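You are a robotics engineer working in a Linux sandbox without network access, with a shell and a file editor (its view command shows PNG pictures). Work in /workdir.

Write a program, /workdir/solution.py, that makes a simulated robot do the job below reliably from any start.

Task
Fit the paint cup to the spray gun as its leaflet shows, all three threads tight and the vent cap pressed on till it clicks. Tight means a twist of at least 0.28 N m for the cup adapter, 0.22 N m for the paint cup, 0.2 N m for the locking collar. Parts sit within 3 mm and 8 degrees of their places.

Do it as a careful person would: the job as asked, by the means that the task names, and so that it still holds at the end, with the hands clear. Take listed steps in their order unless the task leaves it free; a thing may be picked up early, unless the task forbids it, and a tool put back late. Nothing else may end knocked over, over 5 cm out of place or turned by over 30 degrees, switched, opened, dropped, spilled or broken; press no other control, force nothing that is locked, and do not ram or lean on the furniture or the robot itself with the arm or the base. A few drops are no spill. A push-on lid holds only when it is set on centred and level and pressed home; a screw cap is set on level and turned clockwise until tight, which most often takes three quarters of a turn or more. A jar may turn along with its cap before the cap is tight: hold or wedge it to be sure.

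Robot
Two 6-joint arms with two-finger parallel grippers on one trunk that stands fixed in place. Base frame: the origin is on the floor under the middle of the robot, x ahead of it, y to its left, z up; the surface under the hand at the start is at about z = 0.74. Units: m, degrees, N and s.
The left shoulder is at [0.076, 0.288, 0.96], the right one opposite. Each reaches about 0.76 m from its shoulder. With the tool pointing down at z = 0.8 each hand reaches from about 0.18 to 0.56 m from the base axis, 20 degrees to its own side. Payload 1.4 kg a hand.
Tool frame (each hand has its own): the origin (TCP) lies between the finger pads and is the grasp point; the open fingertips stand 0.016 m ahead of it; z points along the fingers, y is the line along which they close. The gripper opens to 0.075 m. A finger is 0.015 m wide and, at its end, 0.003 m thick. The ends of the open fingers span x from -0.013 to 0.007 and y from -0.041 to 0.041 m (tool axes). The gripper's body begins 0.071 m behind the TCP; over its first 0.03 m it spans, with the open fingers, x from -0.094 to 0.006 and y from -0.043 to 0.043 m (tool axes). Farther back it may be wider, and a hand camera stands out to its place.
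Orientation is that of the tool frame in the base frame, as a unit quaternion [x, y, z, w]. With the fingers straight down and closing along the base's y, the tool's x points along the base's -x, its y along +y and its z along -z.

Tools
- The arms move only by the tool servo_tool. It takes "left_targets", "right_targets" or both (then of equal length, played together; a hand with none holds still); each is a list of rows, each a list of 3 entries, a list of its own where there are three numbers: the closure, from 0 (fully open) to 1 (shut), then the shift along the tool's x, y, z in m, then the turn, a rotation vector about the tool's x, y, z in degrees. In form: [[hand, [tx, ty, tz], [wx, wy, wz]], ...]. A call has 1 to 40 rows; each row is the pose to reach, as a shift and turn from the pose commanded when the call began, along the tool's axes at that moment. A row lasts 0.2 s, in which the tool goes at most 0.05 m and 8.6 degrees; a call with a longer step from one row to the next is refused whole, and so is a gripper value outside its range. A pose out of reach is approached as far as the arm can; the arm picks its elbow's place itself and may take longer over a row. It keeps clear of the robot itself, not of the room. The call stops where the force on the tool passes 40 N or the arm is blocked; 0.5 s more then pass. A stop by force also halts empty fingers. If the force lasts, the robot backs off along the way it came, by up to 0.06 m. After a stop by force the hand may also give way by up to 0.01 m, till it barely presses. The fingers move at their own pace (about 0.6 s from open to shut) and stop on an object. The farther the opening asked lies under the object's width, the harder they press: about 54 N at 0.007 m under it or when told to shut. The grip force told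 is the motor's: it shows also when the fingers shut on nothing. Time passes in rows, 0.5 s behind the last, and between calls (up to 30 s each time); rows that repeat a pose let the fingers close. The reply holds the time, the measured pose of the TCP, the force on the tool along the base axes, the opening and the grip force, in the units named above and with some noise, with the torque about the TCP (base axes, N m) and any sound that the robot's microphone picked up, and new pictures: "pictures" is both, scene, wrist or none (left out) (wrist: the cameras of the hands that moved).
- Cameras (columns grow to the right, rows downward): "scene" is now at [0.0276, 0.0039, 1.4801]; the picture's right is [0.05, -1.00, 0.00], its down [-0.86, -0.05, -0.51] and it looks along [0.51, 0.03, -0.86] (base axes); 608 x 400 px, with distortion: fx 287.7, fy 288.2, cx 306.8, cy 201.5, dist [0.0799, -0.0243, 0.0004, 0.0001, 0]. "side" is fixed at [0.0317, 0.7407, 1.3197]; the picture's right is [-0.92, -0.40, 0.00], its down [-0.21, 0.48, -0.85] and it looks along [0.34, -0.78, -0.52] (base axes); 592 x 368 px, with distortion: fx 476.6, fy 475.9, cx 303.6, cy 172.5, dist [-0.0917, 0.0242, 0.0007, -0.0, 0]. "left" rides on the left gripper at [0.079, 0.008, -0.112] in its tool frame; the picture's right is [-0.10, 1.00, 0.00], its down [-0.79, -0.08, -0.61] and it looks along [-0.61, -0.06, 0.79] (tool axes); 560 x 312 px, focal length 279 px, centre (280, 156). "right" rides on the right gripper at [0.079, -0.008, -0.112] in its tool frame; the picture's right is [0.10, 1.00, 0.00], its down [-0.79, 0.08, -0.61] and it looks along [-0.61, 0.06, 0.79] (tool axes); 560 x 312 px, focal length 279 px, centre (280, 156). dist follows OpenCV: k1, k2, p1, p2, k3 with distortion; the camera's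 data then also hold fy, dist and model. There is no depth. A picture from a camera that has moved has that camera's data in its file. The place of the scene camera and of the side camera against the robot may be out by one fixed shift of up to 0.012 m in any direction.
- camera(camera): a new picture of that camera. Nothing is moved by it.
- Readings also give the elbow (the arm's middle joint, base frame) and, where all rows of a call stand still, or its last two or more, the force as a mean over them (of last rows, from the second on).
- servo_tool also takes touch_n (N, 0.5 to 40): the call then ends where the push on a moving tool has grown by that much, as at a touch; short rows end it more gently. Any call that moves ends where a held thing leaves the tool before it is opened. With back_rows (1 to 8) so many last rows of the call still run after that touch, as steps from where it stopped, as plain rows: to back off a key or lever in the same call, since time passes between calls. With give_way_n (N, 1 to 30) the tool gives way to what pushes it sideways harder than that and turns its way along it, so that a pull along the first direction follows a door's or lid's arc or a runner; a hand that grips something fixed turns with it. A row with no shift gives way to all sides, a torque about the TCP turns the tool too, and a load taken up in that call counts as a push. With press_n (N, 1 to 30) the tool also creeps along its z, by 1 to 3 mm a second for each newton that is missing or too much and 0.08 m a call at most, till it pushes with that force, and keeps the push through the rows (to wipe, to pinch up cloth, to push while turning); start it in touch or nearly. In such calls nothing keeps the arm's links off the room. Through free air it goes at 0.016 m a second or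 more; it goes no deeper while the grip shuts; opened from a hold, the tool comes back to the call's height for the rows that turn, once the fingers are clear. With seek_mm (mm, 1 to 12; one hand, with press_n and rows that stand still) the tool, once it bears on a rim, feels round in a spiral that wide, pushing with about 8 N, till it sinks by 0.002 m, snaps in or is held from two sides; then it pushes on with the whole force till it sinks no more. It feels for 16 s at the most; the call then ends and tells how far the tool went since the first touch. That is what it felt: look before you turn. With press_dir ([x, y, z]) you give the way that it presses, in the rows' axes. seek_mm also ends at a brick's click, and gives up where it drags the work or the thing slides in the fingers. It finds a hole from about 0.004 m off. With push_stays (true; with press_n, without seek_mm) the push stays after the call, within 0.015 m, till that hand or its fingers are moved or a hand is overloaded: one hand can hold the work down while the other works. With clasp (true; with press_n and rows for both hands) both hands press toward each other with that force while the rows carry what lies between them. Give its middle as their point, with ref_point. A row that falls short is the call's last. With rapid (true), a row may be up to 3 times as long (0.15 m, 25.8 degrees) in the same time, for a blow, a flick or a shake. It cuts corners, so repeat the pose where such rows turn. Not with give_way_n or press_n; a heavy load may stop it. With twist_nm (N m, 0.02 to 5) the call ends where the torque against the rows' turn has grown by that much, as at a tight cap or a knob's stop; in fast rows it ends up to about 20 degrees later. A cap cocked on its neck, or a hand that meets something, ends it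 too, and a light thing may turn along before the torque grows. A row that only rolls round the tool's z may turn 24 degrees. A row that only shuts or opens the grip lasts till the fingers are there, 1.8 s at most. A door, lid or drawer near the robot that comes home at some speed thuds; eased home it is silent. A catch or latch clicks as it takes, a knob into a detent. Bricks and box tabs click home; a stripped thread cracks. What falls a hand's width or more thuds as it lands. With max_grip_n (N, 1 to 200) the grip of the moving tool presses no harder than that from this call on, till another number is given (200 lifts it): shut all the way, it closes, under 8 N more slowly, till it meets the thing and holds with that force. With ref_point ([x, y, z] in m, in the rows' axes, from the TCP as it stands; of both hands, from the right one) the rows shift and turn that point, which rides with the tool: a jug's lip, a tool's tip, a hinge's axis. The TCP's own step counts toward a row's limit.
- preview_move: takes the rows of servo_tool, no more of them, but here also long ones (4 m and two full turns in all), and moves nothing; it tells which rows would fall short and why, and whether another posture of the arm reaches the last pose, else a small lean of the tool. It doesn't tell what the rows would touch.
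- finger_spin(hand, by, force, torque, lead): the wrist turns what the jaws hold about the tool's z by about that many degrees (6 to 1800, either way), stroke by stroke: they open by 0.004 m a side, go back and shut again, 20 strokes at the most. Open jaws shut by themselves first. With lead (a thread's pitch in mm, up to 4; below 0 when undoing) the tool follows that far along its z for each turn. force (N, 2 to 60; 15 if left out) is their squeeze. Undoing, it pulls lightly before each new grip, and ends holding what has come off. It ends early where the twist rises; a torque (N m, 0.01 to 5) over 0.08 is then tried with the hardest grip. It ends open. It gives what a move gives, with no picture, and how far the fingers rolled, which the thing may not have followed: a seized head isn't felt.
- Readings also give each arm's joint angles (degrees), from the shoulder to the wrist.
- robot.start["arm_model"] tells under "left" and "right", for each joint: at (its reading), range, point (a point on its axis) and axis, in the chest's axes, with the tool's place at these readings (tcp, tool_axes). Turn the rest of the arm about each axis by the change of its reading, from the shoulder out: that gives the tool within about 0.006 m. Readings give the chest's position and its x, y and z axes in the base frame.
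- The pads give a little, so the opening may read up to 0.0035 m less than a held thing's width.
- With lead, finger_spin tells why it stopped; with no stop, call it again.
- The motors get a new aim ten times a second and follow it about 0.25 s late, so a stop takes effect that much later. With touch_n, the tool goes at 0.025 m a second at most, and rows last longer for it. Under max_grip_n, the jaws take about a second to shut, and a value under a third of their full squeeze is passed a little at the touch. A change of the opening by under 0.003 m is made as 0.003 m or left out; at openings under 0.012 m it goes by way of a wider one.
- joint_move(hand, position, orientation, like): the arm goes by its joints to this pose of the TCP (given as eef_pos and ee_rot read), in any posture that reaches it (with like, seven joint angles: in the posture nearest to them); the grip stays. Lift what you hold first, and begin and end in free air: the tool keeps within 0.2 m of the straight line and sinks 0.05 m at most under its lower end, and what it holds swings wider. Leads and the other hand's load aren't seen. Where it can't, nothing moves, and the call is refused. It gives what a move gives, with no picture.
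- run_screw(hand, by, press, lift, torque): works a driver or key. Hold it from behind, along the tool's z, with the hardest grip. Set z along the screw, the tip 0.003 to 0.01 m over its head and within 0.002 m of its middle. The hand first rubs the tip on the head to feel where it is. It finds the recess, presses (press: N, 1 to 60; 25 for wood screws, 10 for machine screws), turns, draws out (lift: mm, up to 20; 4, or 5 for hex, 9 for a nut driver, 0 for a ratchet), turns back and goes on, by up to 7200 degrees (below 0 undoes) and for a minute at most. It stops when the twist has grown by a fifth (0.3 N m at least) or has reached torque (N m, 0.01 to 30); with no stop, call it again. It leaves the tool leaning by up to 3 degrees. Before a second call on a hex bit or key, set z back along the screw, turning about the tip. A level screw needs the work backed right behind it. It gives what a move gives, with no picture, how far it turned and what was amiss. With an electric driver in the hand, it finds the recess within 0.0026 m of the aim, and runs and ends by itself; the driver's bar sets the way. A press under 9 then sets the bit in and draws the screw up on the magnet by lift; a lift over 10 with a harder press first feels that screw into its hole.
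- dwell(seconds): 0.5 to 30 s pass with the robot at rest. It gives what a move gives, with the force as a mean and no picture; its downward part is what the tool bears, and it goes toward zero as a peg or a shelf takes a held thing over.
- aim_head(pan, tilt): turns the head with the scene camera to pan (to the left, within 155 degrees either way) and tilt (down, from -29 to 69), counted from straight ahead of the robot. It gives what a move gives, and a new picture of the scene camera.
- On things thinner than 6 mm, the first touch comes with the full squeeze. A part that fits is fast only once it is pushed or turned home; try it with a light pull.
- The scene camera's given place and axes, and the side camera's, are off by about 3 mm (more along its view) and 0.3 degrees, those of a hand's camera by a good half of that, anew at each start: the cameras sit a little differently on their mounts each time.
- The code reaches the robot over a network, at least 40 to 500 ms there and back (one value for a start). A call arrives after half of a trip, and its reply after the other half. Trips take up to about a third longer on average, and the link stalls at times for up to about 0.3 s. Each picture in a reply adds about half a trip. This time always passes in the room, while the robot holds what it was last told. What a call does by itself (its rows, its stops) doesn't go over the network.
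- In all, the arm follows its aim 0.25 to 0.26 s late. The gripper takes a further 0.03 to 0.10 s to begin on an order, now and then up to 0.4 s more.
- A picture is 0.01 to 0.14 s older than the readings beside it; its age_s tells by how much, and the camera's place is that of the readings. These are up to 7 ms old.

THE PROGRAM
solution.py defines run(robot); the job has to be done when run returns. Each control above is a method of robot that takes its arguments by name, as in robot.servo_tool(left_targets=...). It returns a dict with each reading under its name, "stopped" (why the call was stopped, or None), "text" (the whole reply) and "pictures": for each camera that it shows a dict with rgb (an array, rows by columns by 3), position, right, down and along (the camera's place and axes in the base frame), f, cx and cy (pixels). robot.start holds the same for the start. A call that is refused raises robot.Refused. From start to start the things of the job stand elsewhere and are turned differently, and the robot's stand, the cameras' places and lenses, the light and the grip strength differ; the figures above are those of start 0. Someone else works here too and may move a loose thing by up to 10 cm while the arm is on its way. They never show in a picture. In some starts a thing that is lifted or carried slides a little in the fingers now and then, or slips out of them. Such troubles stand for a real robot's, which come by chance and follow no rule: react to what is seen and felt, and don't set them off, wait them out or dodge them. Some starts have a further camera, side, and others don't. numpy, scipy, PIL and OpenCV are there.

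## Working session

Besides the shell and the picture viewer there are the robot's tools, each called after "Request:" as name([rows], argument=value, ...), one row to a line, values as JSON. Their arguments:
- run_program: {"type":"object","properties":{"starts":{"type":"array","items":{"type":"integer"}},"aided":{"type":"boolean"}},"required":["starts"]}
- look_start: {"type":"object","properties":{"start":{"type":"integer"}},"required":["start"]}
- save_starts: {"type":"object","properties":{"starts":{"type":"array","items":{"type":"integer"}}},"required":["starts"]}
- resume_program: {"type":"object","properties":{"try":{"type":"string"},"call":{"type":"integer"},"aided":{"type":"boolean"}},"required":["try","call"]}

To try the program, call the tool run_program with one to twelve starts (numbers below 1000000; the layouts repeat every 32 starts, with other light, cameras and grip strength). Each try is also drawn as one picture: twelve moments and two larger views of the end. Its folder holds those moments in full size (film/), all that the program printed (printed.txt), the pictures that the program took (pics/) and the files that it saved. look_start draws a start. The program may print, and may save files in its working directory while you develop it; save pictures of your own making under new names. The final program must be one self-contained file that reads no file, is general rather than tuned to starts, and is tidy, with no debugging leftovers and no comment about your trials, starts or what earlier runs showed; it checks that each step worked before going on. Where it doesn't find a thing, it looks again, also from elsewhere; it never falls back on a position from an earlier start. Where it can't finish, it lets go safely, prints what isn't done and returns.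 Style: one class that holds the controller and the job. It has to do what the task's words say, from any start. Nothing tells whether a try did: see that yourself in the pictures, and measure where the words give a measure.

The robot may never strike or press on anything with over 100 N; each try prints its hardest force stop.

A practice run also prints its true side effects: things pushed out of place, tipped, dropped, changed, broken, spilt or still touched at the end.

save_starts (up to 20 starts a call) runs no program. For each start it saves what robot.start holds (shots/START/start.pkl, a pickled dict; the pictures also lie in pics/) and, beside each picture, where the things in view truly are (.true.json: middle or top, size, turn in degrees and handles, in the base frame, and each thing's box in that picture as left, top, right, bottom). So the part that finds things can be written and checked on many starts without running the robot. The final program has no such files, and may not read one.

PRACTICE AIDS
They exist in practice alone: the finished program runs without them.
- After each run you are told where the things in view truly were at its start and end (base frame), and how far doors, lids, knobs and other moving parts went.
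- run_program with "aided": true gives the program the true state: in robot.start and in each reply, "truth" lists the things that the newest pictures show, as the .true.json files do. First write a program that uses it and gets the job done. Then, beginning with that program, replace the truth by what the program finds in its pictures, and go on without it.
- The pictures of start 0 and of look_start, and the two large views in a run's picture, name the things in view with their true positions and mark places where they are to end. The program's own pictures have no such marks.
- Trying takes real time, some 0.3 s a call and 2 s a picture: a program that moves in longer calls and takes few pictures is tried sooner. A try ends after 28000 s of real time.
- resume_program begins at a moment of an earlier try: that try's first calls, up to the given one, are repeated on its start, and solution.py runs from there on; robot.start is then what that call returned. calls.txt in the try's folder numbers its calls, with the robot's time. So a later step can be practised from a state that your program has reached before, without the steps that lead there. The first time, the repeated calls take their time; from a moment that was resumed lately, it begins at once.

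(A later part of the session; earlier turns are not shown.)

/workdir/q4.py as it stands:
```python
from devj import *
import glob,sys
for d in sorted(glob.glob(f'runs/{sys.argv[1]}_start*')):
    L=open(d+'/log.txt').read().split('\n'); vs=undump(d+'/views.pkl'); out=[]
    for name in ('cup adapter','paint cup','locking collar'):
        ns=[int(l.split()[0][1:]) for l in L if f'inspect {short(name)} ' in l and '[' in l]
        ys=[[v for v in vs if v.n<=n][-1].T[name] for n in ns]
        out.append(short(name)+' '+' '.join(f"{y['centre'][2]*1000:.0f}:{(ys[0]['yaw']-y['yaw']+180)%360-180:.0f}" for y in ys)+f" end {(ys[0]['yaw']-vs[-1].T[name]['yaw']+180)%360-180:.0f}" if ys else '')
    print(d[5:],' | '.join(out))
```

```bash
cd /workdir && ls && cat final.py && wc -l geo.py vis.py slf.py parts.py det.py job.py head.txt && python q4.py 027
```

```text
__pycache__
a1.py
a2.py
a3.py
a4.py
b.sh
ba.py
build.sh
c1.py
cal.py
d0.py
d1.py
d10.py
d11.py
d12.py
d13.py
d2.py
d3.py
d4.py
d5.py
d6.py
d7.py
d8.py
d9.py
det.py
dev.py
devj.py
dv.py
ed.py
ex1.py
ex10.py
ex11.py
ex2.py
ex3.py
ex4.py
ex5.py
ex6.py
ex7.py
ex8.py
ex9.py
fd.py
final.py
fitk.py
full.py
geo.py
head.txt
job.py
k1.py
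kin.py
lg.sh
lib.py
m1.py
m2.py
m3.py
m4.py
m5.py
old
parts.py
pics
prof.py
pv.py
q1.py
q2.py
q3.py
q4.py
q5.py
q6.py
q7.py
q8.py
runs
shots
slf.py
sm.sh
solution.py
start0
t1.py
t10.py
t11.py
t12.py
t13.py
t14.py
t2.py
t3.py
t4.py
t5.py
t6.py
t7.py
t8.py
t9.py
tcal.py
tmp
tools.py
vis.py
"""Builds the tidy solution.py."""
import re, py_compile
text = open('head.txt').read()
for f in 'geo.py vis.py slf.py parts.py det.py job.py'.split():
    lines = [l for l in open(f).read().split('\n') if not re.match(r'from (geo|vis|slf|parts|det|job) import', l)
             and not re.search(r'self\.(note|show|checkpoint)\(', l)]
    text += '\n'.join(lines).strip('\n') + '\n\n\n'
text += 'def run(robot):\n    SprayGunJob(robot).run()\n'
open('solution.py', 'w').write(text)
py_compile.compile('solution.py', doraise=True)
print(len(text.split('\n')), 'lines; longest', max(map(len, text.split('\n'))))
   173 geo.py
   350 vis.py
   113 slf.py
    68 parts.py
   193 det.py
  1097 job.py
     7 head.txt
  2001 total
027_start268 adapter 887:0 884:22 end 27 | cup 920:0 916:3 end 6 | collar 960:0 954:3 end 3
027_start270 adapter 887:0 884:31 end 35 | cup 920:0 916:2 end 4 | collar 960:0 954:3 end 3
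027_start273 adapter 887:0 884:24 end 29 | cup 920:0 916:3 end 6 | collar 960:0 954:2 end 2
027_start288 adapter 887:0 884:29 end 34 | cup 920:0 916:3 end 5 | collar 960:0 954:3 end 3
027_start292 adapter 887:0 884:38 end 41 | cup 920:0 916:2 end 3 | collar 960:0 954:1 end 1
027_start293 adapter 887:0 884:36 end 39 | cup 920:0 916:3 end 4 | collar 960:0 954:1 end 1
027_start297 adapter 887:0 884:29 end 36 | cup 920:0 916:6 end 8 | collar 960:0 954:2 end 2
027_start303 adapter 887:0 884:31 end 36 | cup 920:0 916:3 end 5 | collar 960:0 954:3 end 2
027_start306 adapter 887:0 884:31 end 35 | cup 920:0 916:3 end 5 | collar 960:0 954:2 end 2
027_start309 adapter 887:0 884:34 end 37 | cup 920:0 916:2 end 3 | collar 960:0 954:2 end 2
027_start311 adapter 887:0 884:26 end 29 | cup 920:0 916:2 end 3 | collar 960:0 954:2 end 2
027_start317 adapter 887:0 884:21 end 30 | cup 920:0 916:7 end 9 | collar 960:0 954:2 end 2
```

```bash
cd /workdir && python final.py && sed -n 1,720p solution.py
```

```text
1986 lines; longest 127
"""Fits the paint cup to the spray gun: ring, adapter, filter, cup, liner, strainer, lid, collar and vent cap.

The hand cameras first survey the table, which also tells what the arms' readings are out by. Each part is then
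found by its outline, picked up, lined up with its mate while the other hand's camera watches, and let in. Threads
are run down and tightened against the measured twist, the vent cap is pressed till it clicks, and every part is
looked at on the gun before the next one is fetched.
"""
import re
from contextlib import suppress
from types import SimpleNamespace as Record

import cv2
import numpy as np
from scipy.spatial.transform import Rotation

UP = np.array([0.0, 0.0, 1.0])
SIDE = {"left": 1, "right": -1}
OTHER = {"left": "right", "right": "left"}
OPEN = 0.075
JOINTS = [0, 1, 3, 4, 5, 6]
JOINT_LOW = np.radians([-148, -88, 2, -88, 2, -118])
JOINT_HIGH = np.radians([173, 118, 175, 88, 178, 118])
SHOULDER_OUT, UPPER_ARM, FOREARM, WRIST = 0.02, 0.264, np.array([0.245, 0.0, 0.06]), 0.074
TCP_FROM_WRIST = np.array([0.044, 0.0, 0.1663])
LEVEL_TOOL = np.array([[0.0, 0.0, 1.0], [0.0, 1.0, 0.0], [-1.0, 0.0, 0.0]])


# ---------------------------------------------------------------- geometry

def unit(v):
    return v / (np.linalg.norm(v, axis=-1, keepdims=True) + 1e-12)


def across(axis):
    """Two unit vectors at right angles to the axis and to each other."""
    u = unit(np.cross([0.0, 1.0, 0.0] if abs(axis[1]) < 0.9 else [1.0, 0.0, 0.0], axis))
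    return u, np.cross(axis, u)


def rot(vector):
    return Rotation.from_rotvec(vector).as_matrix()


def log(matrix):
    return Rotation.from_matrix(matrix).as_rotvec()


def swing(a, b):
    """The rotation vector that takes direction a to direction b the shortest way."""
    normal = np.cross(a, b)
    return unit(normal) * np.arctan2(np.linalg.norm(normal), a @ b)


def degrees_between(a, b):
    return np.degrees(np.linalg.norm(swing(a, b)) if a @ b > -0.9999 else np.pi)


def about(index, angle):
    """Rotation matrices about one of the base axes, for any array of angles."""
    cos, sin = np.cos(angle), np.sin(angle)
    matrix = np.zeros(np.shape(angle) + (3, 3))
    i, j = (index + 1) % 3, (index + 2) % 3
    matrix[..., index, index] = 1
    matrix[..., i, i], matrix[..., i, j], matrix[..., j, i], matrix[..., j, j] = cos, -sin, sin, cos
    return matrix


def pointing(yaw, tilt, roll=0.0):
    """Tool axes with the fingers tilted from straight down toward a heading (degrees)."""
    yaw, tilt, roll = np.radians(np.broadcast_arrays(yaw, tilt, roll))
    return about(2, yaw) @ about(1, np.pi - tilt) @ about(2, roll)


def combinations(*values):
    return [grid.ravel() for grid in np.meshgrid(*values, indexing="ij")]


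def box(low, high, origin=np.zeros(3), axes=np.eye(3)):
    low, high = np.array(low), np.array(high)
    return Record(centre=origin + axes @ (low + high) / 2, half=(high - low) / 2, axes=axes)


def box_distance(block, points):
    beyond = np.abs((points - block.centre) @ block.axes) - block.half
    return np.linalg.norm(np.maximum(beyond, 0), axis=-1) + np.minimum(beyond.max(-1), 0)


def segment_distance(a, b, points):
    share = np.clip(((points - a) * (b - a)).sum(-1) / ((b - a) ** 2).sum(-1), 0, 1)
    return np.linalg.norm(points - a - share[..., None] * (b - a), axis=-1)


# ---------------------------------------------------------------- the arms

def arm_base(side):
    return np.array([0.06, 0.3 * side, 0.96])


def forward(side, q):
    """TCP, tool axes, joint places and joint axes for joint angles (any batch)."""
    yaw = about(2, -side * q[..., 0])
    upper = yaw @ about(1, q[..., 1])
    fore = upper @ about(1, q[..., 2] - np.pi / 2)
    wrist = fore @ about(1, q[..., 3])
    bent = wrist @ about(2, side * (q[..., 4] - np.pi / 2))
    axes = bent @ about(0, -side * q[..., 5]) @ LEVEL_TOOL
    shoulder = arm_base(side) + SHOULDER_OUT * yaw[..., 0]
    elbow = shoulder + UPPER_ARM * upper[..., 2]
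    knuckle = elbow + fore @ FOREARM
    centre = knuckle + WRIST * wrist[..., 0]
    places = np.stack([arm_base(side) + 0 * elbow, shoulder, elbow, knuckle, centre, centre], -2)
    hinges = np.stack([-side * yaw[..., 2], yaw[..., 1], yaw[..., 1], yaw[..., 1], side * wrist[..., 2],
                       -side * bent[..., 0]], -2)
    return centre + axes @ TCP_FROM_WRIST, axes, places, hinges


def tool_steps(side, path):
    """How far the tool shifts and turns from each point of a joint path to the next."""
    places, axes = forward(side, path)[:2]
    return np.linalg.norm([np.diff(places, axis=0), log(axes[1:] @ np.swapaxes(axes[:-1], 1, 2))], axis=2)


def inverse(side, place, axes):
    """Joint angles for tool poses (any batch); beyond the arm's length the elbow reads zero."""
    centre = place - axes @ TCP_FROM_WRIST - arm_base(side)
    yaw = np.arctan2(centre[..., 1], centre[..., 0])
    local = about(2, -yaw) @ axes @ LEVEL_TOOL.T
    pitch = np.arctan2(-local[..., 2, 0], local[..., 0, 0])
    bend = np.arcsin(np.clip(local[..., 1, 0], -1, 1))
    roll = np.arctan2(-local[..., 1, 2], local[..., 1, 1])
    out = np.hypot(centre[..., 0], centre[..., 1]) - SHOULDER_OUT - WRIST * np.cos(pitch)
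    height = centre[..., 2] + WRIST * np.sin(pitch)
    length, crook = np.linalg.norm(FOREARM), np.arctan2(FOREARM[2], FOREARM[0])
    cos = (out ** 2 + height ** 2 - UPPER_ARM ** 2 - length ** 2) / (2 * UPPER_ARM * length)
    fold = np.arccos(np.clip(cos, -1, 1))
    lean = np.arctan2(out, height) - np.arctan2(length * np.sin(fold), UPPER_ARM + length * np.cos(fold))
    elbow = np.where(cos < 1, fold + crook, 0.0)
    return np.stack([-side * yaw, lean, elbow, pitch - lean - elbow + np.pi / 2, np.pi / 2 + side * bend,
                     -side * roll], -1)


def finger_back(z):
    return np.interp(z, [-0.053, -0.038, -0.025, -0.003, 0.016], [-0.095, -0.06, -0.04, -0.02, -0.007])


def finger_thickness(z):
    return np.interp(z, [-0.05, -0.018, 0.0, 0.016], [0.024, 0.009, 0.005, 0.003])


def make_hand_balls():
    """Balls that cover a hand: rows of x, y, z, radius in tool axes, and the share of the opening added to y."""
    rows = []
    for z in (0.0145, 0.0105, 0.006, 0.001, -0.005, -0.012, -0.02, -0.029, -0.039, -0.05):
        radius = finger_thickness(z) / 2
        front, back = (0.005 if z > 0.012 else 0.007) - radius, finger_back(z) + radius
        for x in np.linspace(back, front, 2 + int((front - back) / (2.6 * radius))):
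            rows += [(x, side * radius, z, radius, side / 2) for side in (-1, 1)]
    for x in np.linspace(-0.088, -0.004, 5):
        rows += [(x, y, -0.074, 0.015, 0) for y in np.linspace(-0.049, 0.049, 5)]
    rows += [(x, 0, -0.12, 0.009, 0) for x in (0.0, 0.02, 0.04, 0.06)] + [(0.082, 0, -0.118, 0.024, 0)]
    rows += [(-0.044, 0, z, 0.035, 0) for z in (-0.105, -0.135, -0.166)]
    return np.array(rows)


HAND_BALLS = make_hand_balls()
LINK_SHARES = np.array([[0, 0, 0, 1, 1, 0], [0, 0, 0, 1, 0, 0], [0, 0, 1, 4, 0, 0], [0, 0, 2, 3, 0, 0],
                        [0, 0, 3, 2, 0, 0], [0, 0, 4, 1, 0, 0], [0, 0, 1, 0, 0, 0]], float)
BALL_RADII = np.r_[HAND_BALLS[:, 3], np.full(len(LINK_SHARES), 0.045)]
FINGERTIPS = np.r_[HAND_BALLS[:, 2] > 0, np.zeros(len(LINK_SHARES), bool)]


def hand_balls(width):
    return HAND_BALLS[:, :3] + np.multiply.outer(width, np.outer(HAND_BALLS[:, 4], [0, 1, 0]))


def arm_balls(side, q, width):
    """Centres of the balls that cover a hand and its forearm."""
    place, axes, joints, _ = forward(side, q)
    hand = place[..., None, :] + hand_balls(width) @ np.swapaxes(axes, -1, -2)
    return np.concatenate([hand, LINK_SHARES / LINK_SHARES.sum(1, keepdims=True) @ joints], -2)


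# ---------------------------------------------------------------- turned parts and their outlines
CELL = 0.00025


def solid(profile, colour):
    """A solid of revolution from its (radius, height) corners in mm, listed anticlockwise."""
    corners = np.array(profile, float) / 1000
    low, high, radius = corners[:, 1].min(), corners[:, 1].max(), corners[:, 0].max()
    steps = np.roll(corners, -1, axis=0) - corners
    r, z = np.meshgrid(np.arange(0, radius + 0.02, CELL), np.arange(low - 0.02, high + 0.02, CELL), indexing="ij")
    field, inside = np.full(r.shape, 1.0), np.zeros(r.shape, bool)
    for (r0, z0), (dr, dz) in zip(corners, steps):
        if r0 == 0 and dr == 0:
            continue
        t = np.clip(((r - r0) * dr + (z - z0) * dz) / (dr * dr + dz * dz), 0, 1)
        field = np.minimum(field, np.hypot(r - r0 - t * dr, z - z0 - t * dz))
        if dz:
            inside ^= ((z0 > z) != (z0 + dz > z)) & (r < r0 + (z - z0) * dr / dz)
    return Record(corners=corners, steps=steps, normals=unit(steps[:, ::-1] * [1, -1]), low=low, high=high,
                  radius=radius, middle=(low + high) / 2, reach=np.hypot(radius, (high - low) / 2),
                  field=np.where(inside, -field, field).astype(np.float32), samples={}, colour=colour,
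                  two_way=np.allclose(*(sorted(map(tuple, np.c_[corners[:, 0], z].round(5)))
                                        for z in (corners[:, 1], low + high - corners[:, 1]))))


def body(shape, origin, axis=UP):
    return Record(shape=shape, origin=np.array(origin, float), axis=np.array(axis, float))


def middle(thing):
    return thing.origin + thing.shape.middle * thing.axis


def distance(thing, points):
    """Signed distance of points from a body's surface."""
    shape, offset = thing.shape, points - thing.origin
    z = offset @ thing.axis
    i = np.sqrt(np.maximum(np.einsum("...i,...i", offset, offset) - z * z, 0)) / CELL
    j = (z - shape.low + 0.02) / CELL
    ic, jc = np.minimum(i, shape.field.shape[0] - 1), np.clip(j, 0, shape.field.shape[1] - 1)
    return shape.field[(ic + 0.5).astype(int), (jc + 0.5).astype(int)] + np.hypot(i - ic, j - jc) * CELL


def hidden(points, rays, thing, count=40):
    """Which rays, leaving the points, pass through the body."""
    offset = middle(thing) - points
    along = np.einsum("ni,ni->n", offset, rays)
    half = np.sqrt(np.maximum(thing.shape.reach ** 2 - np.einsum("ni,ni->n", offset, offset) + along ** 2, 0))
    near = np.flatnonzero((half > 0) & (along + half > 0))
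    result = np.zeros(len(points), bool)
    if len(near):
        t = np.linspace(np.maximum(along - half, 0.0005)[near], (along + half)[near], count, axis=1)
        result[near] = distance(thing, points[near, None] + t[..., None] * rays[near, None]).min(1) < -0.00022
    return result


def outline_samples(shape, spacing):
    """Rows of (corner, share of the next side, angle or nan for a side's own limb)."""
    if spacing not in shape.samples:
        rows = []
        for i, ((r, _), step) in enumerate(zip(shape.corners, shape.steps)):
            if r > 0:
                n = max(10, int(2 * np.pi * r / spacing))
                rows += [(i, 0, (k + 0.5) * 2 * np.pi / n, 0) for k in range(n)]
            if shape.normals[i, 0] > 0.1:
                n = int(np.linalg.norm(step) / spacing + 0.3)
                rows += [(i, (k + 0.5) / n, 0, side) for k in range(n) for side in (-1, 1)]
        shape.samples[spacing] = np.array(rows).T
    return shape.samples[spacing]


def outline(thing, eye, spacing):
    """The edges of a body that an eye sees, in the body's own axes (u, v, axis)."""
    shape, frame = thing.shape, np.array([*across(thing.axis), thing.axis])
    eye = frame @ (eye - thing.origin)
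    out, bearing = np.hypot(*eye[:2]) + 1e-9, np.arctan2(eye[1], eye[0])
    index, share, angle, side = outline_samples(shape, spacing)
    index = index.astype(int)
    r, z = (shape.corners[index] + share[:, None] * shape.steps[index]).T
    after, before = shape.normals[index], shape.normals[index - 1]
    limb = side != 0
    cos = (after[:, 0] * r - after[:, 1] * (eye[2] - z)) / (np.maximum(after[:, 0], 0.01) * out)
    angle = np.where(limb, side * np.arccos(np.clip(cos, -1, 1)), angle)
    facing = [n[:, 0] * (out * np.cos(angle) - r) + n[:, 1] * (eye[2] - z) > 0 for n in (before, after)]
    convex = before[:, 0] * after[:, 1] - before[:, 1] * after[:, 0] > 0
    crease = facing[0] & facing[1] & ~limb
    keep = np.where(limb, np.abs(cos) < 1, crease | (convex & (facing[0] | facing[1])))
    radial = np.c_[np.cos(angle + bearing), np.sin(angle + bearing), np.zeros(len(r))]
    points = radial * r[:, None] + z[:, None] * UP
    keep[keep] = ~hidden(points[keep], unit(eye - points[keep]), body(shape, np.zeros(3)))
    tangent = np.where(limb[:, None], radial * -after[:, 1:] + after[:, :1] * UP, np.cross(UP, radial))
    mean = np.where(limb[:, None], after, after + before)
    normal = radial * mean[:, :1] + mean[:, 1:] * UP
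    points, tangent, normal = points[keep], tangent[keep], unit(normal[keep])
    beside = points + 0.001 * normal
    rim = ~crease[keep] & ~hidden(beside, unit(beside - eye), body(shape, np.zeros(3)), 24)
    return Record(points=points @ frame, tangent=tangent @ frame, normal=normal @ frame, rim=rim,
                  crease=crease[keep], index=index[keep], share=share[keep], radial=radial[keep] @ frame)


def hand_distance(points, width):
    """Rough signed distance of points, in tool axes, from the two fingers and their rail."""
    x, y, z = points[..., 0], np.abs(points[..., 1]) - width / 2, points[..., 2]
    finger = np.maximum.reduce([-y, y - finger_thickness(z), z - 0.016, x - 0.007, 0.7 * (finger_back(z) - x),
                                -0.085 - z])
    rail = np.maximum.reduce([z + 0.06, -0.09 - z, x - 0.008, -0.1 - x, y + width / 2 - 0.062])
    return np.minimum(finger, rail)


def behind_hand(points, eye, hand):
    """Which points a hand (place, axes, opening) hides from the eye."""
    place, axes, width = hand
    points, eye = (points - place) @ axes, (eye - place) @ axes
    result = np.zeros(len(points), bool)
    for level in width / 2 + np.array([0, 0.003, 0.008, 0.014, 0.02]):
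        for side in (-1, 1):
            t = (side * (level + 1e-5) - points[:, 1]) / (eye[1] - points[:, 1] + 1e-9)
            crossing = points + t[:, None] * (eye - points)
            crossing[:, 1] = side * (level + 0.0015)
            result |= (t > 0) & (t < 1) & (hand_distance(crossing, width) < 0.0012)
    for level in (-0.06, -0.085):
        t = (level - points[:, 2]) / (eye[2] - points[:, 2] + 1e-9)
        result |= (t > 0) & (t < 1) & (hand_distance(points + t[:, None] * (eye - points), width) < 0.002)
    return result


def behind_box(points, eye, block):
    start, way = (points - block.centre) @ block.axes, (eye - points) @ block.axes
    crossings = (np.array([[-1], [1]])[..., None] * (block.half - 0.003) - start) / (way + 1e-12)
    enter, leave = crossings.min(0).max(1), crossings.max(0).min(1)
    return (enter < leave) & (enter > 0) & (enter < 1)


def in_sight(view, points):
    """Which points show in a view, past the hands and the fixed things."""
    keep = in_picture(view, project(view, points)) & ((points - view.eye) @ view.axes[:, 2] > 0.03)
< truncated lines 320-478 >
... np.zeros((first + nudges.size,) * 2), np.zeros(first + nudges.size)
        for g, one in enumerate(groups):
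            u, v = across(one.things[0].axis)
            tally = np.zeros((len(views), 3))
            for k, view in enumerate(views):
                columns = np.r_[5 * g:5 * g + 5, first + 3 * k:first + 3 * k + 3]
                for thing in one.things:
                    key = id(thing), k
                    if step % 2 == 0:
                        rest = [other for other in everything if other is not thing]
                        edges[key] = seen_outline(thing, view, rest, 4.0 if reach > 4 else 2.5), thing.axis
                    edge, axis = edges[key]
                    tally[k, 2] += edge.whole
                    if len(edge.points) < 4:
                        continue
                    points = thing.origin + edge.points @ rot(swing(axis, thing.axis)).T
                    pixels, normals, pull = outline_pixels(view, points + nudges[k], edge)
                    offset, clear = edge_offsets(view, pixels, normals, reach)
                    weight = 4 * (clear / reach) ** 2 / (1 + (offset / (0.3 * reach)) ** 2) ** 2
                    lever = np.cross(points - one.pivot, pull)
                    slope = np.c_[pull, lever @ u, lever @ v, pull]
                    normal[np.ix_(columns, columns)] += (slope.T * weight) @ slope
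                    pulls[columns] += slope.T @ (weight * offset)
                    tally[k, :2] += clear @ np.exp(-offset ** 2), len(offset)
            one.support, one.seen = tally[:, 0].sum() / (tally[:, 1].sum() + 5), tally[:, 1].sum()
            one.shares = tally
            back, own = swing(one.things[0].axis, one.first_axis), np.arange(5 * g, 5 * g + 5)
            prior = np.r_[np.ones(3) * one.spread, one.lean, one.lean] ** -2.0
            normal[own, own] += prior
            pulls[own] += prior * np.r_[one.first_pivot - one.pivot, back @ u, back @ v]
        prior, own = np.repeat([view.slack for view in views], 3) ** -2.0, np.arange(first, len(pulls))
        normal[own, own] += prior
        pulls[own] -= prior * nudges.ravel()
        change = np.linalg.solve(normal, pulls)
        nudges += change[first:].reshape(-1, 3)
        for one, step_of in zip(groups, change[:first].reshape(-1, 5)):
            displace(one.things, step_of[:3], rot(step_of[3:] @ np.array(across(one.things[0].axis))), one.pivot)
            one.pivot = one.pivot + step_of[:3]
    return nudges


def line_up(held, stack, own, watching, span):
    """Measure a held body against a stack, in its own hand's view and in views from the other hand."""
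    everything = [held, *stack]
    shift = best_shift([(stack, own, -1)] + [([held], view, 1) for view in watching], span, everything)[0]
    for thing in stack:
        thing.origin = thing.origin - shift
    for view in watching:
        view.eye, view.slack = view.eye - shift, 0.003
    groups, own.slack = [group(stack, 0.002, 0.7), group([held], 0.002, 6)], 0.0002
    groups[0].first_axis = UP
    for view, nudge in zip([own, *watching], fit(groups, [own, *watching], (3, 2, 2, 1.5, 1.5))):
        view.eye = view.eye - nudge
    return groups


# ---------------------------------------------------------------- what the readings are out by
# An arm's error model: six joint offsets, the camera's turn and shift on its mount,
# the give of four joints under gravity, and a shift of the whole arm.
ERROR_SPREAD = np.r_[np.radians([0.5, 0.7, 0.7, 3, 3, 3, 0.2, 0.2, 0.2]), [0.0015] * 3,
                     np.radians([0.02, 0.02, 0.1, 0.2]), [0.003] * 3]
JOINT_GIVE = np.radians([0, 0.06, 0.03, 0.28, 1.0, 0])
LINK_WEIGHTS = 9.81 * np.array([1.5, 1.0, 0.4, 0.4, 0.8])
ZEROED_AT = np.radians([0, 28, 92, 62, 90, 0])


def gravity_torques(side, q):
    _, axes, places, hinges = forward(side, q)
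    centres = np.r_[(places[1:4] + places[2:5]) / 2, [places[5], places[5] + 0.04 * axes[:, 2]]]
    moments = [LINK_WEIGHTS[j - 1:] @ (centres[j - 1:] - places[j]) for j in range(1, 6)]
    return np.r_[0, (np.cross(moments, -UP) * hinges[1:]).sum(1)]


def joint_errors(side, q, errors):
    return errors[:6] + (JOINT_GIVE + np.r_[0, errors[12:16], 0]) * gravity_torques(side, q)


def arm_shift(side, errors):
    return forward(side, ZEROED_AT)[0] - forward(side, ZEROED_AT + errors[:6])[0] + errors[16:]


def corrected(side, q, errors, place, axes):
    """The true pose of a frame on the hand that is read at this place with these axes."""
    read_place, read_axes = forward(side, q)[:2]
    true_place, true_axes = forward(side, q + joint_errors(side, q, errors))[:2]
    turn = true_axes @ read_axes.T
    return true_place + turn @ (place - read_place) + arm_shift(side, errors), turn @ axes


def place_camera(view, errors):
    """Set a hand camera's true pose; returns how that pose changes with the error model."""
    side = SIDE[view.camera]
    _, tool, places, hinges = forward(side, view.q + joint_errors(side, view.q, errors))
    eye, axes = corrected(side, view.q, errors, view.read_eye, view.read_axes)
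    view.eye, view.axes = eye + tool @ errors[9:12], axes @ rot(errors[6:9])
    change = np.zeros((6, len(errors)))
    change[:3, :6], change[3:, :6] = np.cross(hinges, view.eye - places).T, hinges.T
    change[3:, 6:9], change[:3, 9:12], change[:3, 16:] = view.axes, tool, np.eye(3)
    change[:, 12:16] = change[:, 1:5] * gravity_torques(side, view.q)[1:5]
    home, _, places, hinges = forward(side, ZEROED_AT + errors[:6])
    change[:3, :6] -= np.cross(hinges, home - places).T
    return change


def matched_rays(views):
    """Pairs of rays to the same keypoint: the two views, the two rays and the keypoint's blur."""
    sift, found = cv2.SIFT_create(contrastThreshold=0.015, enable_precise_upscale=True), []
    for view in views:
        keys, words = sift.detectAndCompute(cv2.cvtColor(view.rgb, cv2.COLOR_RGB2GRAY), past_hands(view))
        if len(keys) < 10:
            found.append(None)
            continue
        pixels = np.array([key.pt for key in keys])
        rays = unit(np.c_[(pixels - view.centre) / view.focal, np.ones(len(keys))])
        found.append((np.sqrt(words / words.sum(1, keepdims=True)), rays, np.array([key.size for key in keys])))
    rows = []
    for a, b in zip(*np.triu_indices(len(views), 1)):
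        if found[a] and found[b]:
            likeness = found[a][0] @ found[b][0].T
            i, j = np.arange(len(likeness)), likeness.argmax(1)
            second = np.partition(likeness, -2, axis=1)[:, -2]
            sure = (likeness.argmax(0)[j] == i) & (1 - likeness[i, j] < 0.64 * (1 - second))
            i, j = i[sure], j[sure]
            rows.append(np.c_[np.full(len(i), a), np.full(len(i), b), found[a][1][i], found[b][1][j],
                              np.hypot(1, np.hypot(found[a][2][i], found[b][2][j]) / 8)])
    rows = np.vstack(rows)
    return rows[:, 0].astype(int), rows[:, 1].astype(int), rows[:, 2:5], rows[:, 5:8], rows[:, 8]


def past_hands(view):
    """Mask of a picture without the hands in it."""
    height, width = view.rgb.shape[:2]
    pixels = np.column_stack(combinations(np.arange(2, width, 4), np.arange(2, height, 4)))
    rays = np.c_[(pixels - view.centre) / view.focal, np.ones(len(pixels))] @ view.axes.T
    free = in_sight(view, view.eye + 0.3 * rays).reshape(width // 4, -1).T.astype(np.uint8)
    return cv2.erode(cv2.resize(free, (width, height), interpolation=cv2.INTER_NEAREST), np.ones((9, 9)))


def calibrate(views):
    """Both arms' error models, such that the rays to every keypoint meet; and the points where they do."""
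    a, b, ray_a, ray_b, blur = matched_rays(views)
    errors, prior = np.zeros((2, len(ERROR_SPREAD))), np.tile(ERROR_SPREAD, 2) ** -2.0
    arms = [list(SIDE).index(view.camera) for view in views]
    for step in range(30):
        change = np.zeros((len(views), 6) + errors.shape)
        for k, (view, arm) in enumerate(zip(views, arms)):
            change[k, :, arm] = place_camera(view, errors[arm])
        change = change.reshape(len(views), 6, -1)
        eyes, axes = np.array([view.eye for view in views]), np.array([view.axes for view in views])
        da, db = np.einsum("nij,nj->ni", axes[a], ray_a), np.einsum("nij,nj->ni", axes[b], ray_b)
        base = eyes[b] - eyes[a]
        normal, ga, gb = np.cross(da, db), np.cross(db, base), np.cross(base, da)
        size = np.sqrt((ga ** 2).sum(1) + (gb ** 2).sum(1)) + 1e-9
        miss = (base * normal).sum(1) / size
        share = (miss / size)[:, None]
        by_base = normal - share * (np.cross(ga, db) + np.cross(da, gb))
        by_a, by_b = np.cross(da, ga - share * np.cross(gb, base)), np.cross(db, gb - share * np.cross(base, ga))
        pixels = views[0].focal / blur
        slope = (np.einsum("ni,nij->nj", np.c_[-by_base, by_a], change[a])
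                 + np.einsum("ni,nij->nj", np.c_[by_base, by_b], change[b])) * (pixels / size)[:, None]
        miss, scale = miss * pixels, max(0.3, 15 * 0.75 ** step)
        weight = 0.3 / scale ** 2 / (1 + (miss / scale) ** 2) ** (1 if step < 8 else 2)
        errors -= np.linalg.solve((slope.T * weight) @ slope + np.diag(prior),
                                  slope.T @ (weight * miss) + prior * errors.ravel()).reshape(2, -1)
    ranges = (np.cross(base, db) * normal).sum(1) / ((normal ** 2).sum(1) + 1e-12)
    good = (np.abs(miss) < 0.6) & (ranges > 0.05) & (np.linalg.norm(normal, axis=1) > 0.12)
    return dict(zip(SIDE, errors)), (eyes[a] + ranges[:, None] * da)[good]


# ---------------------------------------------------------------- the kit, in the leaflet's order
# Colours are ranges of hue (degrees), saturation and brightness.
ANY = (-999, 999)
RED, ORANGE = ((-15, 17), (0.4, 9), ANY), ((16, 33), (0.52, 9), ANY)
BRASS, YELLOW = ((27, 50), (0.6, 9), ANY), ((39, 62), (0.54, 9), ANY)
GREEN, BLUE = ((68, 150), (0.25, 9), ANY), ((205, 245), (0.3, 9), ANY)
WHITE, GREY, BLACK = (ANY, (-9, 0.24), (0.45, 9)), (ANY, (-9, 0.2), (0.12, 0.78)), (ANY, (-9, 0.4), (-9, 0.36))
WOOD, STEEL = ((22, 48), (0.22, 0.62), (0.2, 9)), (ANY, (-9, 0.25), ANY)
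PINCH = np.array([-0.001, 0.0, 0.010])
FINGER_CORNERS = np.array([[0.006, 0, 0.016], [-0.007, 0, 0.016], [0.007, 0, 0], [-0.02, 0, -0.003]])


def ways_to_pinch(shape, bands, lowest):
    """Grips on a part: the radius pinched, the fingers' angle to its axis, the level on that axis between
    the pads, how long the line of contact is, and whether the fingertips stay high enough to seat the part."""
    rows = []
    for number, (radius, low, high) in enumerate(bands):
        band, shut, opened = np.arange(low, high + 1e-6, 0.0005), *hand_balls(2 * radius + np.array([0.002, 0.012]))
        for pitch in range(-180, 180, 10 if number else 5):
            up = pointing(0, pitch)[2]
            least = lowest + ((PINCH - FINGER_CORNERS) @ up).max()
            for level in least + np.arange(-25, 15) * max(0.0015, (high - low) / (4 if number else 9)):
                x, _, z = (PINCH + (band - level)[:, None] * up).T
                contact = 0.0005 * ((x > -0.008) & (x < 0.006) & (z > -0.012) & (z < 0.0155)).sum()
                thing = body(shape, PINCH - level * up, up)
                if contact >= 0.004 and all((distance(thing, balls) - HAND_BALLS[:, 3]).min() > room
                                            for balls, room in ((shut, 0), (opened, 0.003))):
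                    rows.append((radius, pitch, level, contact, number == 0 and level >= least and abs(pitch) <= 90))
    return np.rec.fromrecords(rows, names="radius, pitch, level, contact, seats")


def part(colour, profile, seat, entry, bands, lowest, proud=0, twist=0.0, turns=0, clicks=False):
    """Lengths in mm. The part's foot is `seat` over the inlet's boss when home, `entry` where it meets its mate,
    and `proud` of its seat before it is screwed or pressed. Bands to pinch are radius, from and to; these and
    the `lowest` the fingertips may go count from the foot."""
    shape = solid(profile, colour)
    return Record(shape=shape, seat=seat / 1000, entry=(entry - seat) / 1000, proud=proud / 1000, twist=twist,
                  turns=turns, clicks=clicks, grips=ways_to_pinch(shape, np.array(bands) / 1000, lowest / 1000))


BOSS = solid([(0, -11), (10.8, -11), (10.8, 0), (0, 0)], RED)
SPIGOT = solid([(3.4, 0), (6, 0), (6, 14.6), (4.8, 16), (3.4, 16)], STEEL)
PARTS = {
    "sealing ring": part(GREEN, [(6.1, 0), (10.9, 0), (10.9, 8), (6.1, 8)],
                         seat=0, entry=16, bands=[(10.9, 0, 8)], lowest=1.2),
    "cup adapter": part(BRASS, [(6.3, 0), (13.4, 0), (13.4, 14), (9.3, 14), (9.3, 26), (6.3, 26)],
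                        seat=8, entry=16, bands=[(13.4, 0, 14), (9.3, 14, 26)], lowest=2, proud=3, twist=0.28, turns=3),
    "plug filter": part(ORANGE, [(0, 0), (4.9, 0), (6, 1.1), (6, 3.8), (6, 10), (6, 14), (6, 20.2), (6, 22.9),
                                 (4.9, 24), (0, 24)],
                        seat=22, entry=34, bands=[(6, 1, 23)], lowest=13),
    "paint cup": part(GREY, [(9.4, 0), (13.1, 0), (13.1, 12.3), (25.7, 22.3), (25.7, 62), (22.9, 62), (22.9, 22.6),
                             (9.4, 20)],
                      seat=22, entry=34, bands=[(25.7, 23, 62), (13.1, 0, 12)], lowest=26, proud=4, twist=0.22, turns=2),
    "cup liner": part(WHITE, [(0, 0), (20.7, 0), (22.7, 2), (22.7, 36), (26, 36), (26, 45), (20.1, 45), (20.1, 3),
                              (0, 3)],
                      seat=48, entry=80.3, bands=[(26, 36, 45), (22.7, 4, 35)], lowest=35),
    "paint strainer": part(YELLOW, [(16.7, 0), (19.8, 0), (19.8, 8.8), (25.9, 8.8), (25.9, 17), (16.7, 17)],
                           seat=84.2, entry=93, bands=[(25.9, 8.8, 17)], lowest=8),
    "cup lid": part(BLUE, [(0, 0), (16.3, 0), (16.3, 6), (25.9, 6), (25.9, 9.8), (10.7, 9.8), (10.7, 20.5),
                           (5.5, 20.5), (5.5, 27.7), (4.6, 29), (0, 29)],
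                    seat=95.2, entry=101.2, bands=[(10.7, 9.8, 20.5), (25.9, 6, 10)], lowest=11.5),
    "locking collar": part(BLACK, [(26.5, 0), (29.1, 0), (29.1, 37), (17.7, 37), (17.7, 32.5), (26.5, 32.5)],
                           seat=72.5, entry=105, bands=[(29.1, 0, 37)], lowest=4, proud=6, twist=0.2, turns=2),
    "vent cap": part(RED, [(5.8, 0), (9.9, 0), (9.9, 11.8), (8, 14), (0, 14), (0, 11), (5.8, 11)],
                     seat=115.7, entry=124.2, bands=[(9.9, 0, 12)], lowest=2, proud=3, clicks=True),
}


# ---------------------------------------------------------------- finding things on the table
TABLE_HEIGHT, BOARD_THICKNESS, INLET_OVER_BOARD = 0.74, 0.009, 0.114
BOARD_LOW, BOARD_HIGH = np.array([-0.15, -0.349]), np.array([0.11, 0.351])
GUN_BOXES = [((-12, -82, 73), (12, 25, 107)), ((-16, 10, 62), (16, 52, 104)), ((-12, -70, 0), (12, 24, 75)),
             ((-17, -75, 0), (17, -38, 30)), ((-42, -95, 0), (42, 60, 6))]
FENCES = [((-999, 550, -999), (999, 999, 999)), ((-999, -999, -999), (999, -550, 999))]
SURE, LIKELY, POSSIBLE = 0.55, 0.36, 0.2
```

```bash
cd /workdir && sed -n 318,480p solution.py
```

```text
    keep = in_picture(view, project(view, points)) & ((points - view.eye) @ view.axes[:, 2] > 0.03)
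    for block in view.blocks:
        keep[keep] = ~behind_box(points[keep], view.eye, block)
    for hand in view.hands:
        near = segment_distance(view.eye, points, hand[0] - 0.04 * hand[1][:, 2]) < 0.14
        keep[keep & near] = ~behind_hand(points[keep & near], view.eye, hand)
    return keep


def project(view, points):
    local = (points - view.eye) @ view.axes
    return local[..., :2] / np.maximum(local[..., 2:], 0.01) * view.focal + view.centre


def in_picture(view, pixels, margin=3):
    height, width = view.rgb.shape[:2]
    return ((pixels > margin) & (pixels < [width - 1 - margin, height - 1 - margin])).all(-1)


def sample(image, pixels):
    """The image's values at an array of pixel places, rows by columns by 2."""
    return cv2.remap(image, pixels.astype(np.float32), None, cv2.INTER_LINEAR, borderMode=cv2.BORDER_REPLICATE)


def seen_outline(thing, view, others=(), pixels=3.0):
    """The part of a body's outline that shows in a view, past the hands and other bodies."""
    metres = pixels * np.linalg.norm(middle(thing) - view.eye) / view.focal
    edge = outline(thing, view.eye, 0.001 * 1.5 ** round(np.log(metres / 0.001) / np.log(1.5)))
    points = thing.origin + edge.points
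    keep, edge.whole = in_sight(view, points), len(points)
    for other in others:
        keep[keep] = ~hidden(points[keep], unit(view.eye - points[keep]), other, 24)
    for name, value in vars(edge).items():
        if name != "whole":
            setattr(edge, name, value[keep])
    return edge


def edge_map(view):
    """Per pixel, how clear an edge it is, as a vector at twice the edge normal's angle."""
    if "edges" not in view.maps:
        mixed = view.image @ np.float32([[1 / 3, 0.87, -0.5], [1 / 3, -0.87, -0.5], [1 / 3, 0, 1]])
        dx, dy = (cv2.Sobel(mixed, -1, *order, scale=1 / 8) for order in ((1, 0), (0, 1)))
        xx, yy, xy = (dx * dx).sum(2), (dy * dy).sum(2), (dx * dy).sum(2)
        strength = np.sqrt(xx + yy) + 1e-6
        crest = (strength / cv2.dilate(strength, np.ones((3, 3)))) ** 2
        clear = crest * strength / (strength + 0.03 * cv2.blur(mixed[..., 0], (5, 5)) + 1.5)
        view.maps["edges"] = np.dstack([xx - yy, 2 * xy]) * (clear / strength ** 2)[..., None]
    return view.maps["edges"]


def colour_map(view, colour):
    """Per pixel, from 0 to 1, how well it suits a colour: ranges of hue, saturation and brightness."""
    if colour not in view.maps:
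        hue, saturation, value = cv2.split(cv2.cvtColor(view.image / np.float32(255), cv2.COLOR_RGB2HSV))
        saturation = saturation * value / (value + 0.03)
        suits = np.ones_like(hue)
        for level, (low, high), soft in zip(((hue + 60) % 360 - 60, saturation, value), colour, (6, 0.12, 0.1)):
            suits *= np.clip(0.5 + np.minimum(level - low, high - level) / soft, 0, 1)
        view.maps[colour] = suits
    return view.maps[colour]


def response(thing, view, others, radius):
    """How well a body's outline and colour suit the picture, for each shift of up to so many pixels."""
    edge = seen_outline(thing, view, others)
    if len(edge.points) < 4:
        return np.zeros((2 * radius + 1,) * 2, np.float32), 0, edge.whole
    pixels, normals, _ = outline_pixels(view, thing.origin + edge.points, edge)
    low = np.floor(pixels.min(0)).astype(int) - 3
    size = np.ceil(pixels.max(0)).astype(int) + 4 - low
    stencil = np.zeros((size[1], size[0], 3), np.float32)
    marks = [(pixels, 0, normals[:, 0] ** 2 - normals[:, 1] ** 2), (pixels, 1, 2 * normals.prod(1)),
             (pixels - 1.5 * normals, 2, 0.2 + 0.2 * edge.rim), (pixels + 2 * normals, 2, -0.3 * edge.rim)]
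    even = 1 / (np.exp(8 * (normals @ normals.T - 1)).sum(1) + 0.03 * len(pixels))
    for places, channel, weights in marks:
        column, row = np.round(places - low).astype(int).T
        np.add.at(stencil, (row, column, channel), weights * even / even.mean())
    cut = np.float32([[1, 0, radius - low[0]], [0, 1, radius - low[1]]])
    patch = np.dstack([cv2.warpAffine(layer, cut, tuple(size + 2 * radius), flags=cv2.INTER_NEAREST)
                       for layer in (edge_map(view), colour_map(view, thing.shape.colour))])
    return cv2.matchTemplate(patch, stencil, cv2.TM_CCORR), len(pixels), edge.whole


def best_shift(terms, span, everything):
    """The shift, up to a span, that suits the pictures best; a term is bodies, a view and the shift's sign."""
    steps = np.linspace(-span, span, 21)
    shifts = np.column_stack(combinations(steps, steps, steps))
    shifts = shifts[np.linalg.norm(shifts, axis=1) < 1.05 * span]
    total, count = np.zeros(len(shifts)), 10
    for things, view, sign in terms:
        pivot = middle(things[-1])
        moves = project(view, pivot + sign * shifts) - project(view, pivot)
        radius = int(min(np.abs(moves).max(), 90)) + 2
        found = [response(thing, view, [t for t in everything if t is not thing], radius) for thing in things]
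        blur = 0.6 + (0.5 * view.slack + 0.03 * span) * view.focal / np.linalg.norm(pivot - view.eye)
        scores = cv2.GaussianBlur(sum(one[0] for one in found), (0, 0), 0.7)
        scores = cv2.GaussianBlur(cv2.dilate(scores, np.ones((2 * int(blur / 1.5) + 1,) * 2)), (0, 0), blur / 2)
        total += sample(scores, moves[None] + radius)[0]
        count += sum(one[1] for one in found)
    total = total / count - 0.03 * (shifts ** 2).sum(1) / span ** 2
    return shifts[total.argmax()], total.max()


def search(things, views, span, others=()):
    """Shift bodies together, by up to a span, to where they suit all the views best."""
    shift, score = best_shift([(things, view, 1) for view in views], span, [*things, *others])
    for thing in things:
        thing.origin = thing.origin + shift
    return score


def outline_pixels(view, points, edge):
    """An outline in a picture: its pixels, outward normals, and how far a shift of a point moves it along them."""
    pixels = project(view, points)
    normals = unit((project(view, points + 0.0005 * edge.tangent) - pixels)[:, ::-1] * [1, -1])
    local = (points - view.eye) @ view.axes
    pull = np.c_[normals, -(normals * local[:, :2]).sum(1) / local[:, 2]] @ view.axes.T * (view.focal / local[:, 2:])
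    sign = np.where((pull * edge.normal).sum(1) < 0, -1.0, 1.0)[:, None]
    return pixels, normals * sign, pull * sign


def edge_offsets(view, pixels, normals, reach):
    """Look along each normal for a step in the picture: its offset in pixels and how clear it is."""
    pitch = 0.5 if reach <= 4 else 1.0
    offsets = np.arange(-reach - 2 * pitch, reach + 2.1 * pitch, pitch)
    line = pixels[:, None] + offsets[:, None] * normals[:, None]
    sideways = (normals[:, ::-1] * [1, -1])[:, None]
    values = sum(sample(view.image, line + k * sideways) for k in (-1.0, 0.0, 1.0)) / 3
    slope = (values[:, 2:] - values[:, :-2]) / (2 * pitch)
    grey = slope.mean(2)
    strength = np.sqrt(grey ** 2 + 1.5 * ((slope - grey[..., None]) ** 2).sum(2))
    left, mid, right = strength[:, :-2], strength[:, 1:-1], strength[:, 2:]
    clear = mid / (mid + 0.03 * values[:, 2:-2].mean((1, 2))[:, None] + 1.5)
    merit = clear * ((mid >= left) & (mid > right)) * np.exp(-0.5 * (offsets[2:-2] / (0.6 * reach)) ** 2)
    rows, best = np.arange(len(pixels)), merit.argmax(1)
    left, mid, right = left[rows, best], mid[rows, best], right[rows, best]
    fine = np.clip(0.5 * (right - left) / np.maximum(2 * mid - left - right, 1e-6), -0.5, 0.5)
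    return offsets[best + 2] + fine * pitch, clear[rows, best] * (merit[rows, best] > 0)


def group(things, spread=0.01, lean=20.0):
    """Bodies that move as one, with how far (m, degrees) they may be from where they are now."""
    pivot = middle(things[-1])
    return Record(things=things, pivot=pivot, first_pivot=pivot, first_axis=things[0].axis,
                  spread=spread, lean=np.radians(lean), support=0.0, seen=0.0, shares=[])


def displace(things, shift, turn, pivot):
    for thing in things:
        thing.origin, thing.axis = pivot + shift + turn @ (thing.origin - pivot), turn @ thing.axis


def fit(groups, views, reaches=(4, 3, 2, 2), others=(), nudges=0.0):
    """Move the groups until their outlines lie on the pictures' edges; each camera may give a little."""
    first = 5 * len(groups)
    nudges, edges = np.zeros((len(views), 3)) + nudges, {}
    everything = [thing for one in groups for thing in one.things] + list(others)
    for step, reach in enumerate(reaches):
        normal, pulls = np.zeros((first + nudges.size,) * 2), np.zeros(first + nudges.size)
        for g, one in enumerate(groups):
            u, v = across(one.things[0].axis)
            tally = np.zeros((len(views), 3))
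```

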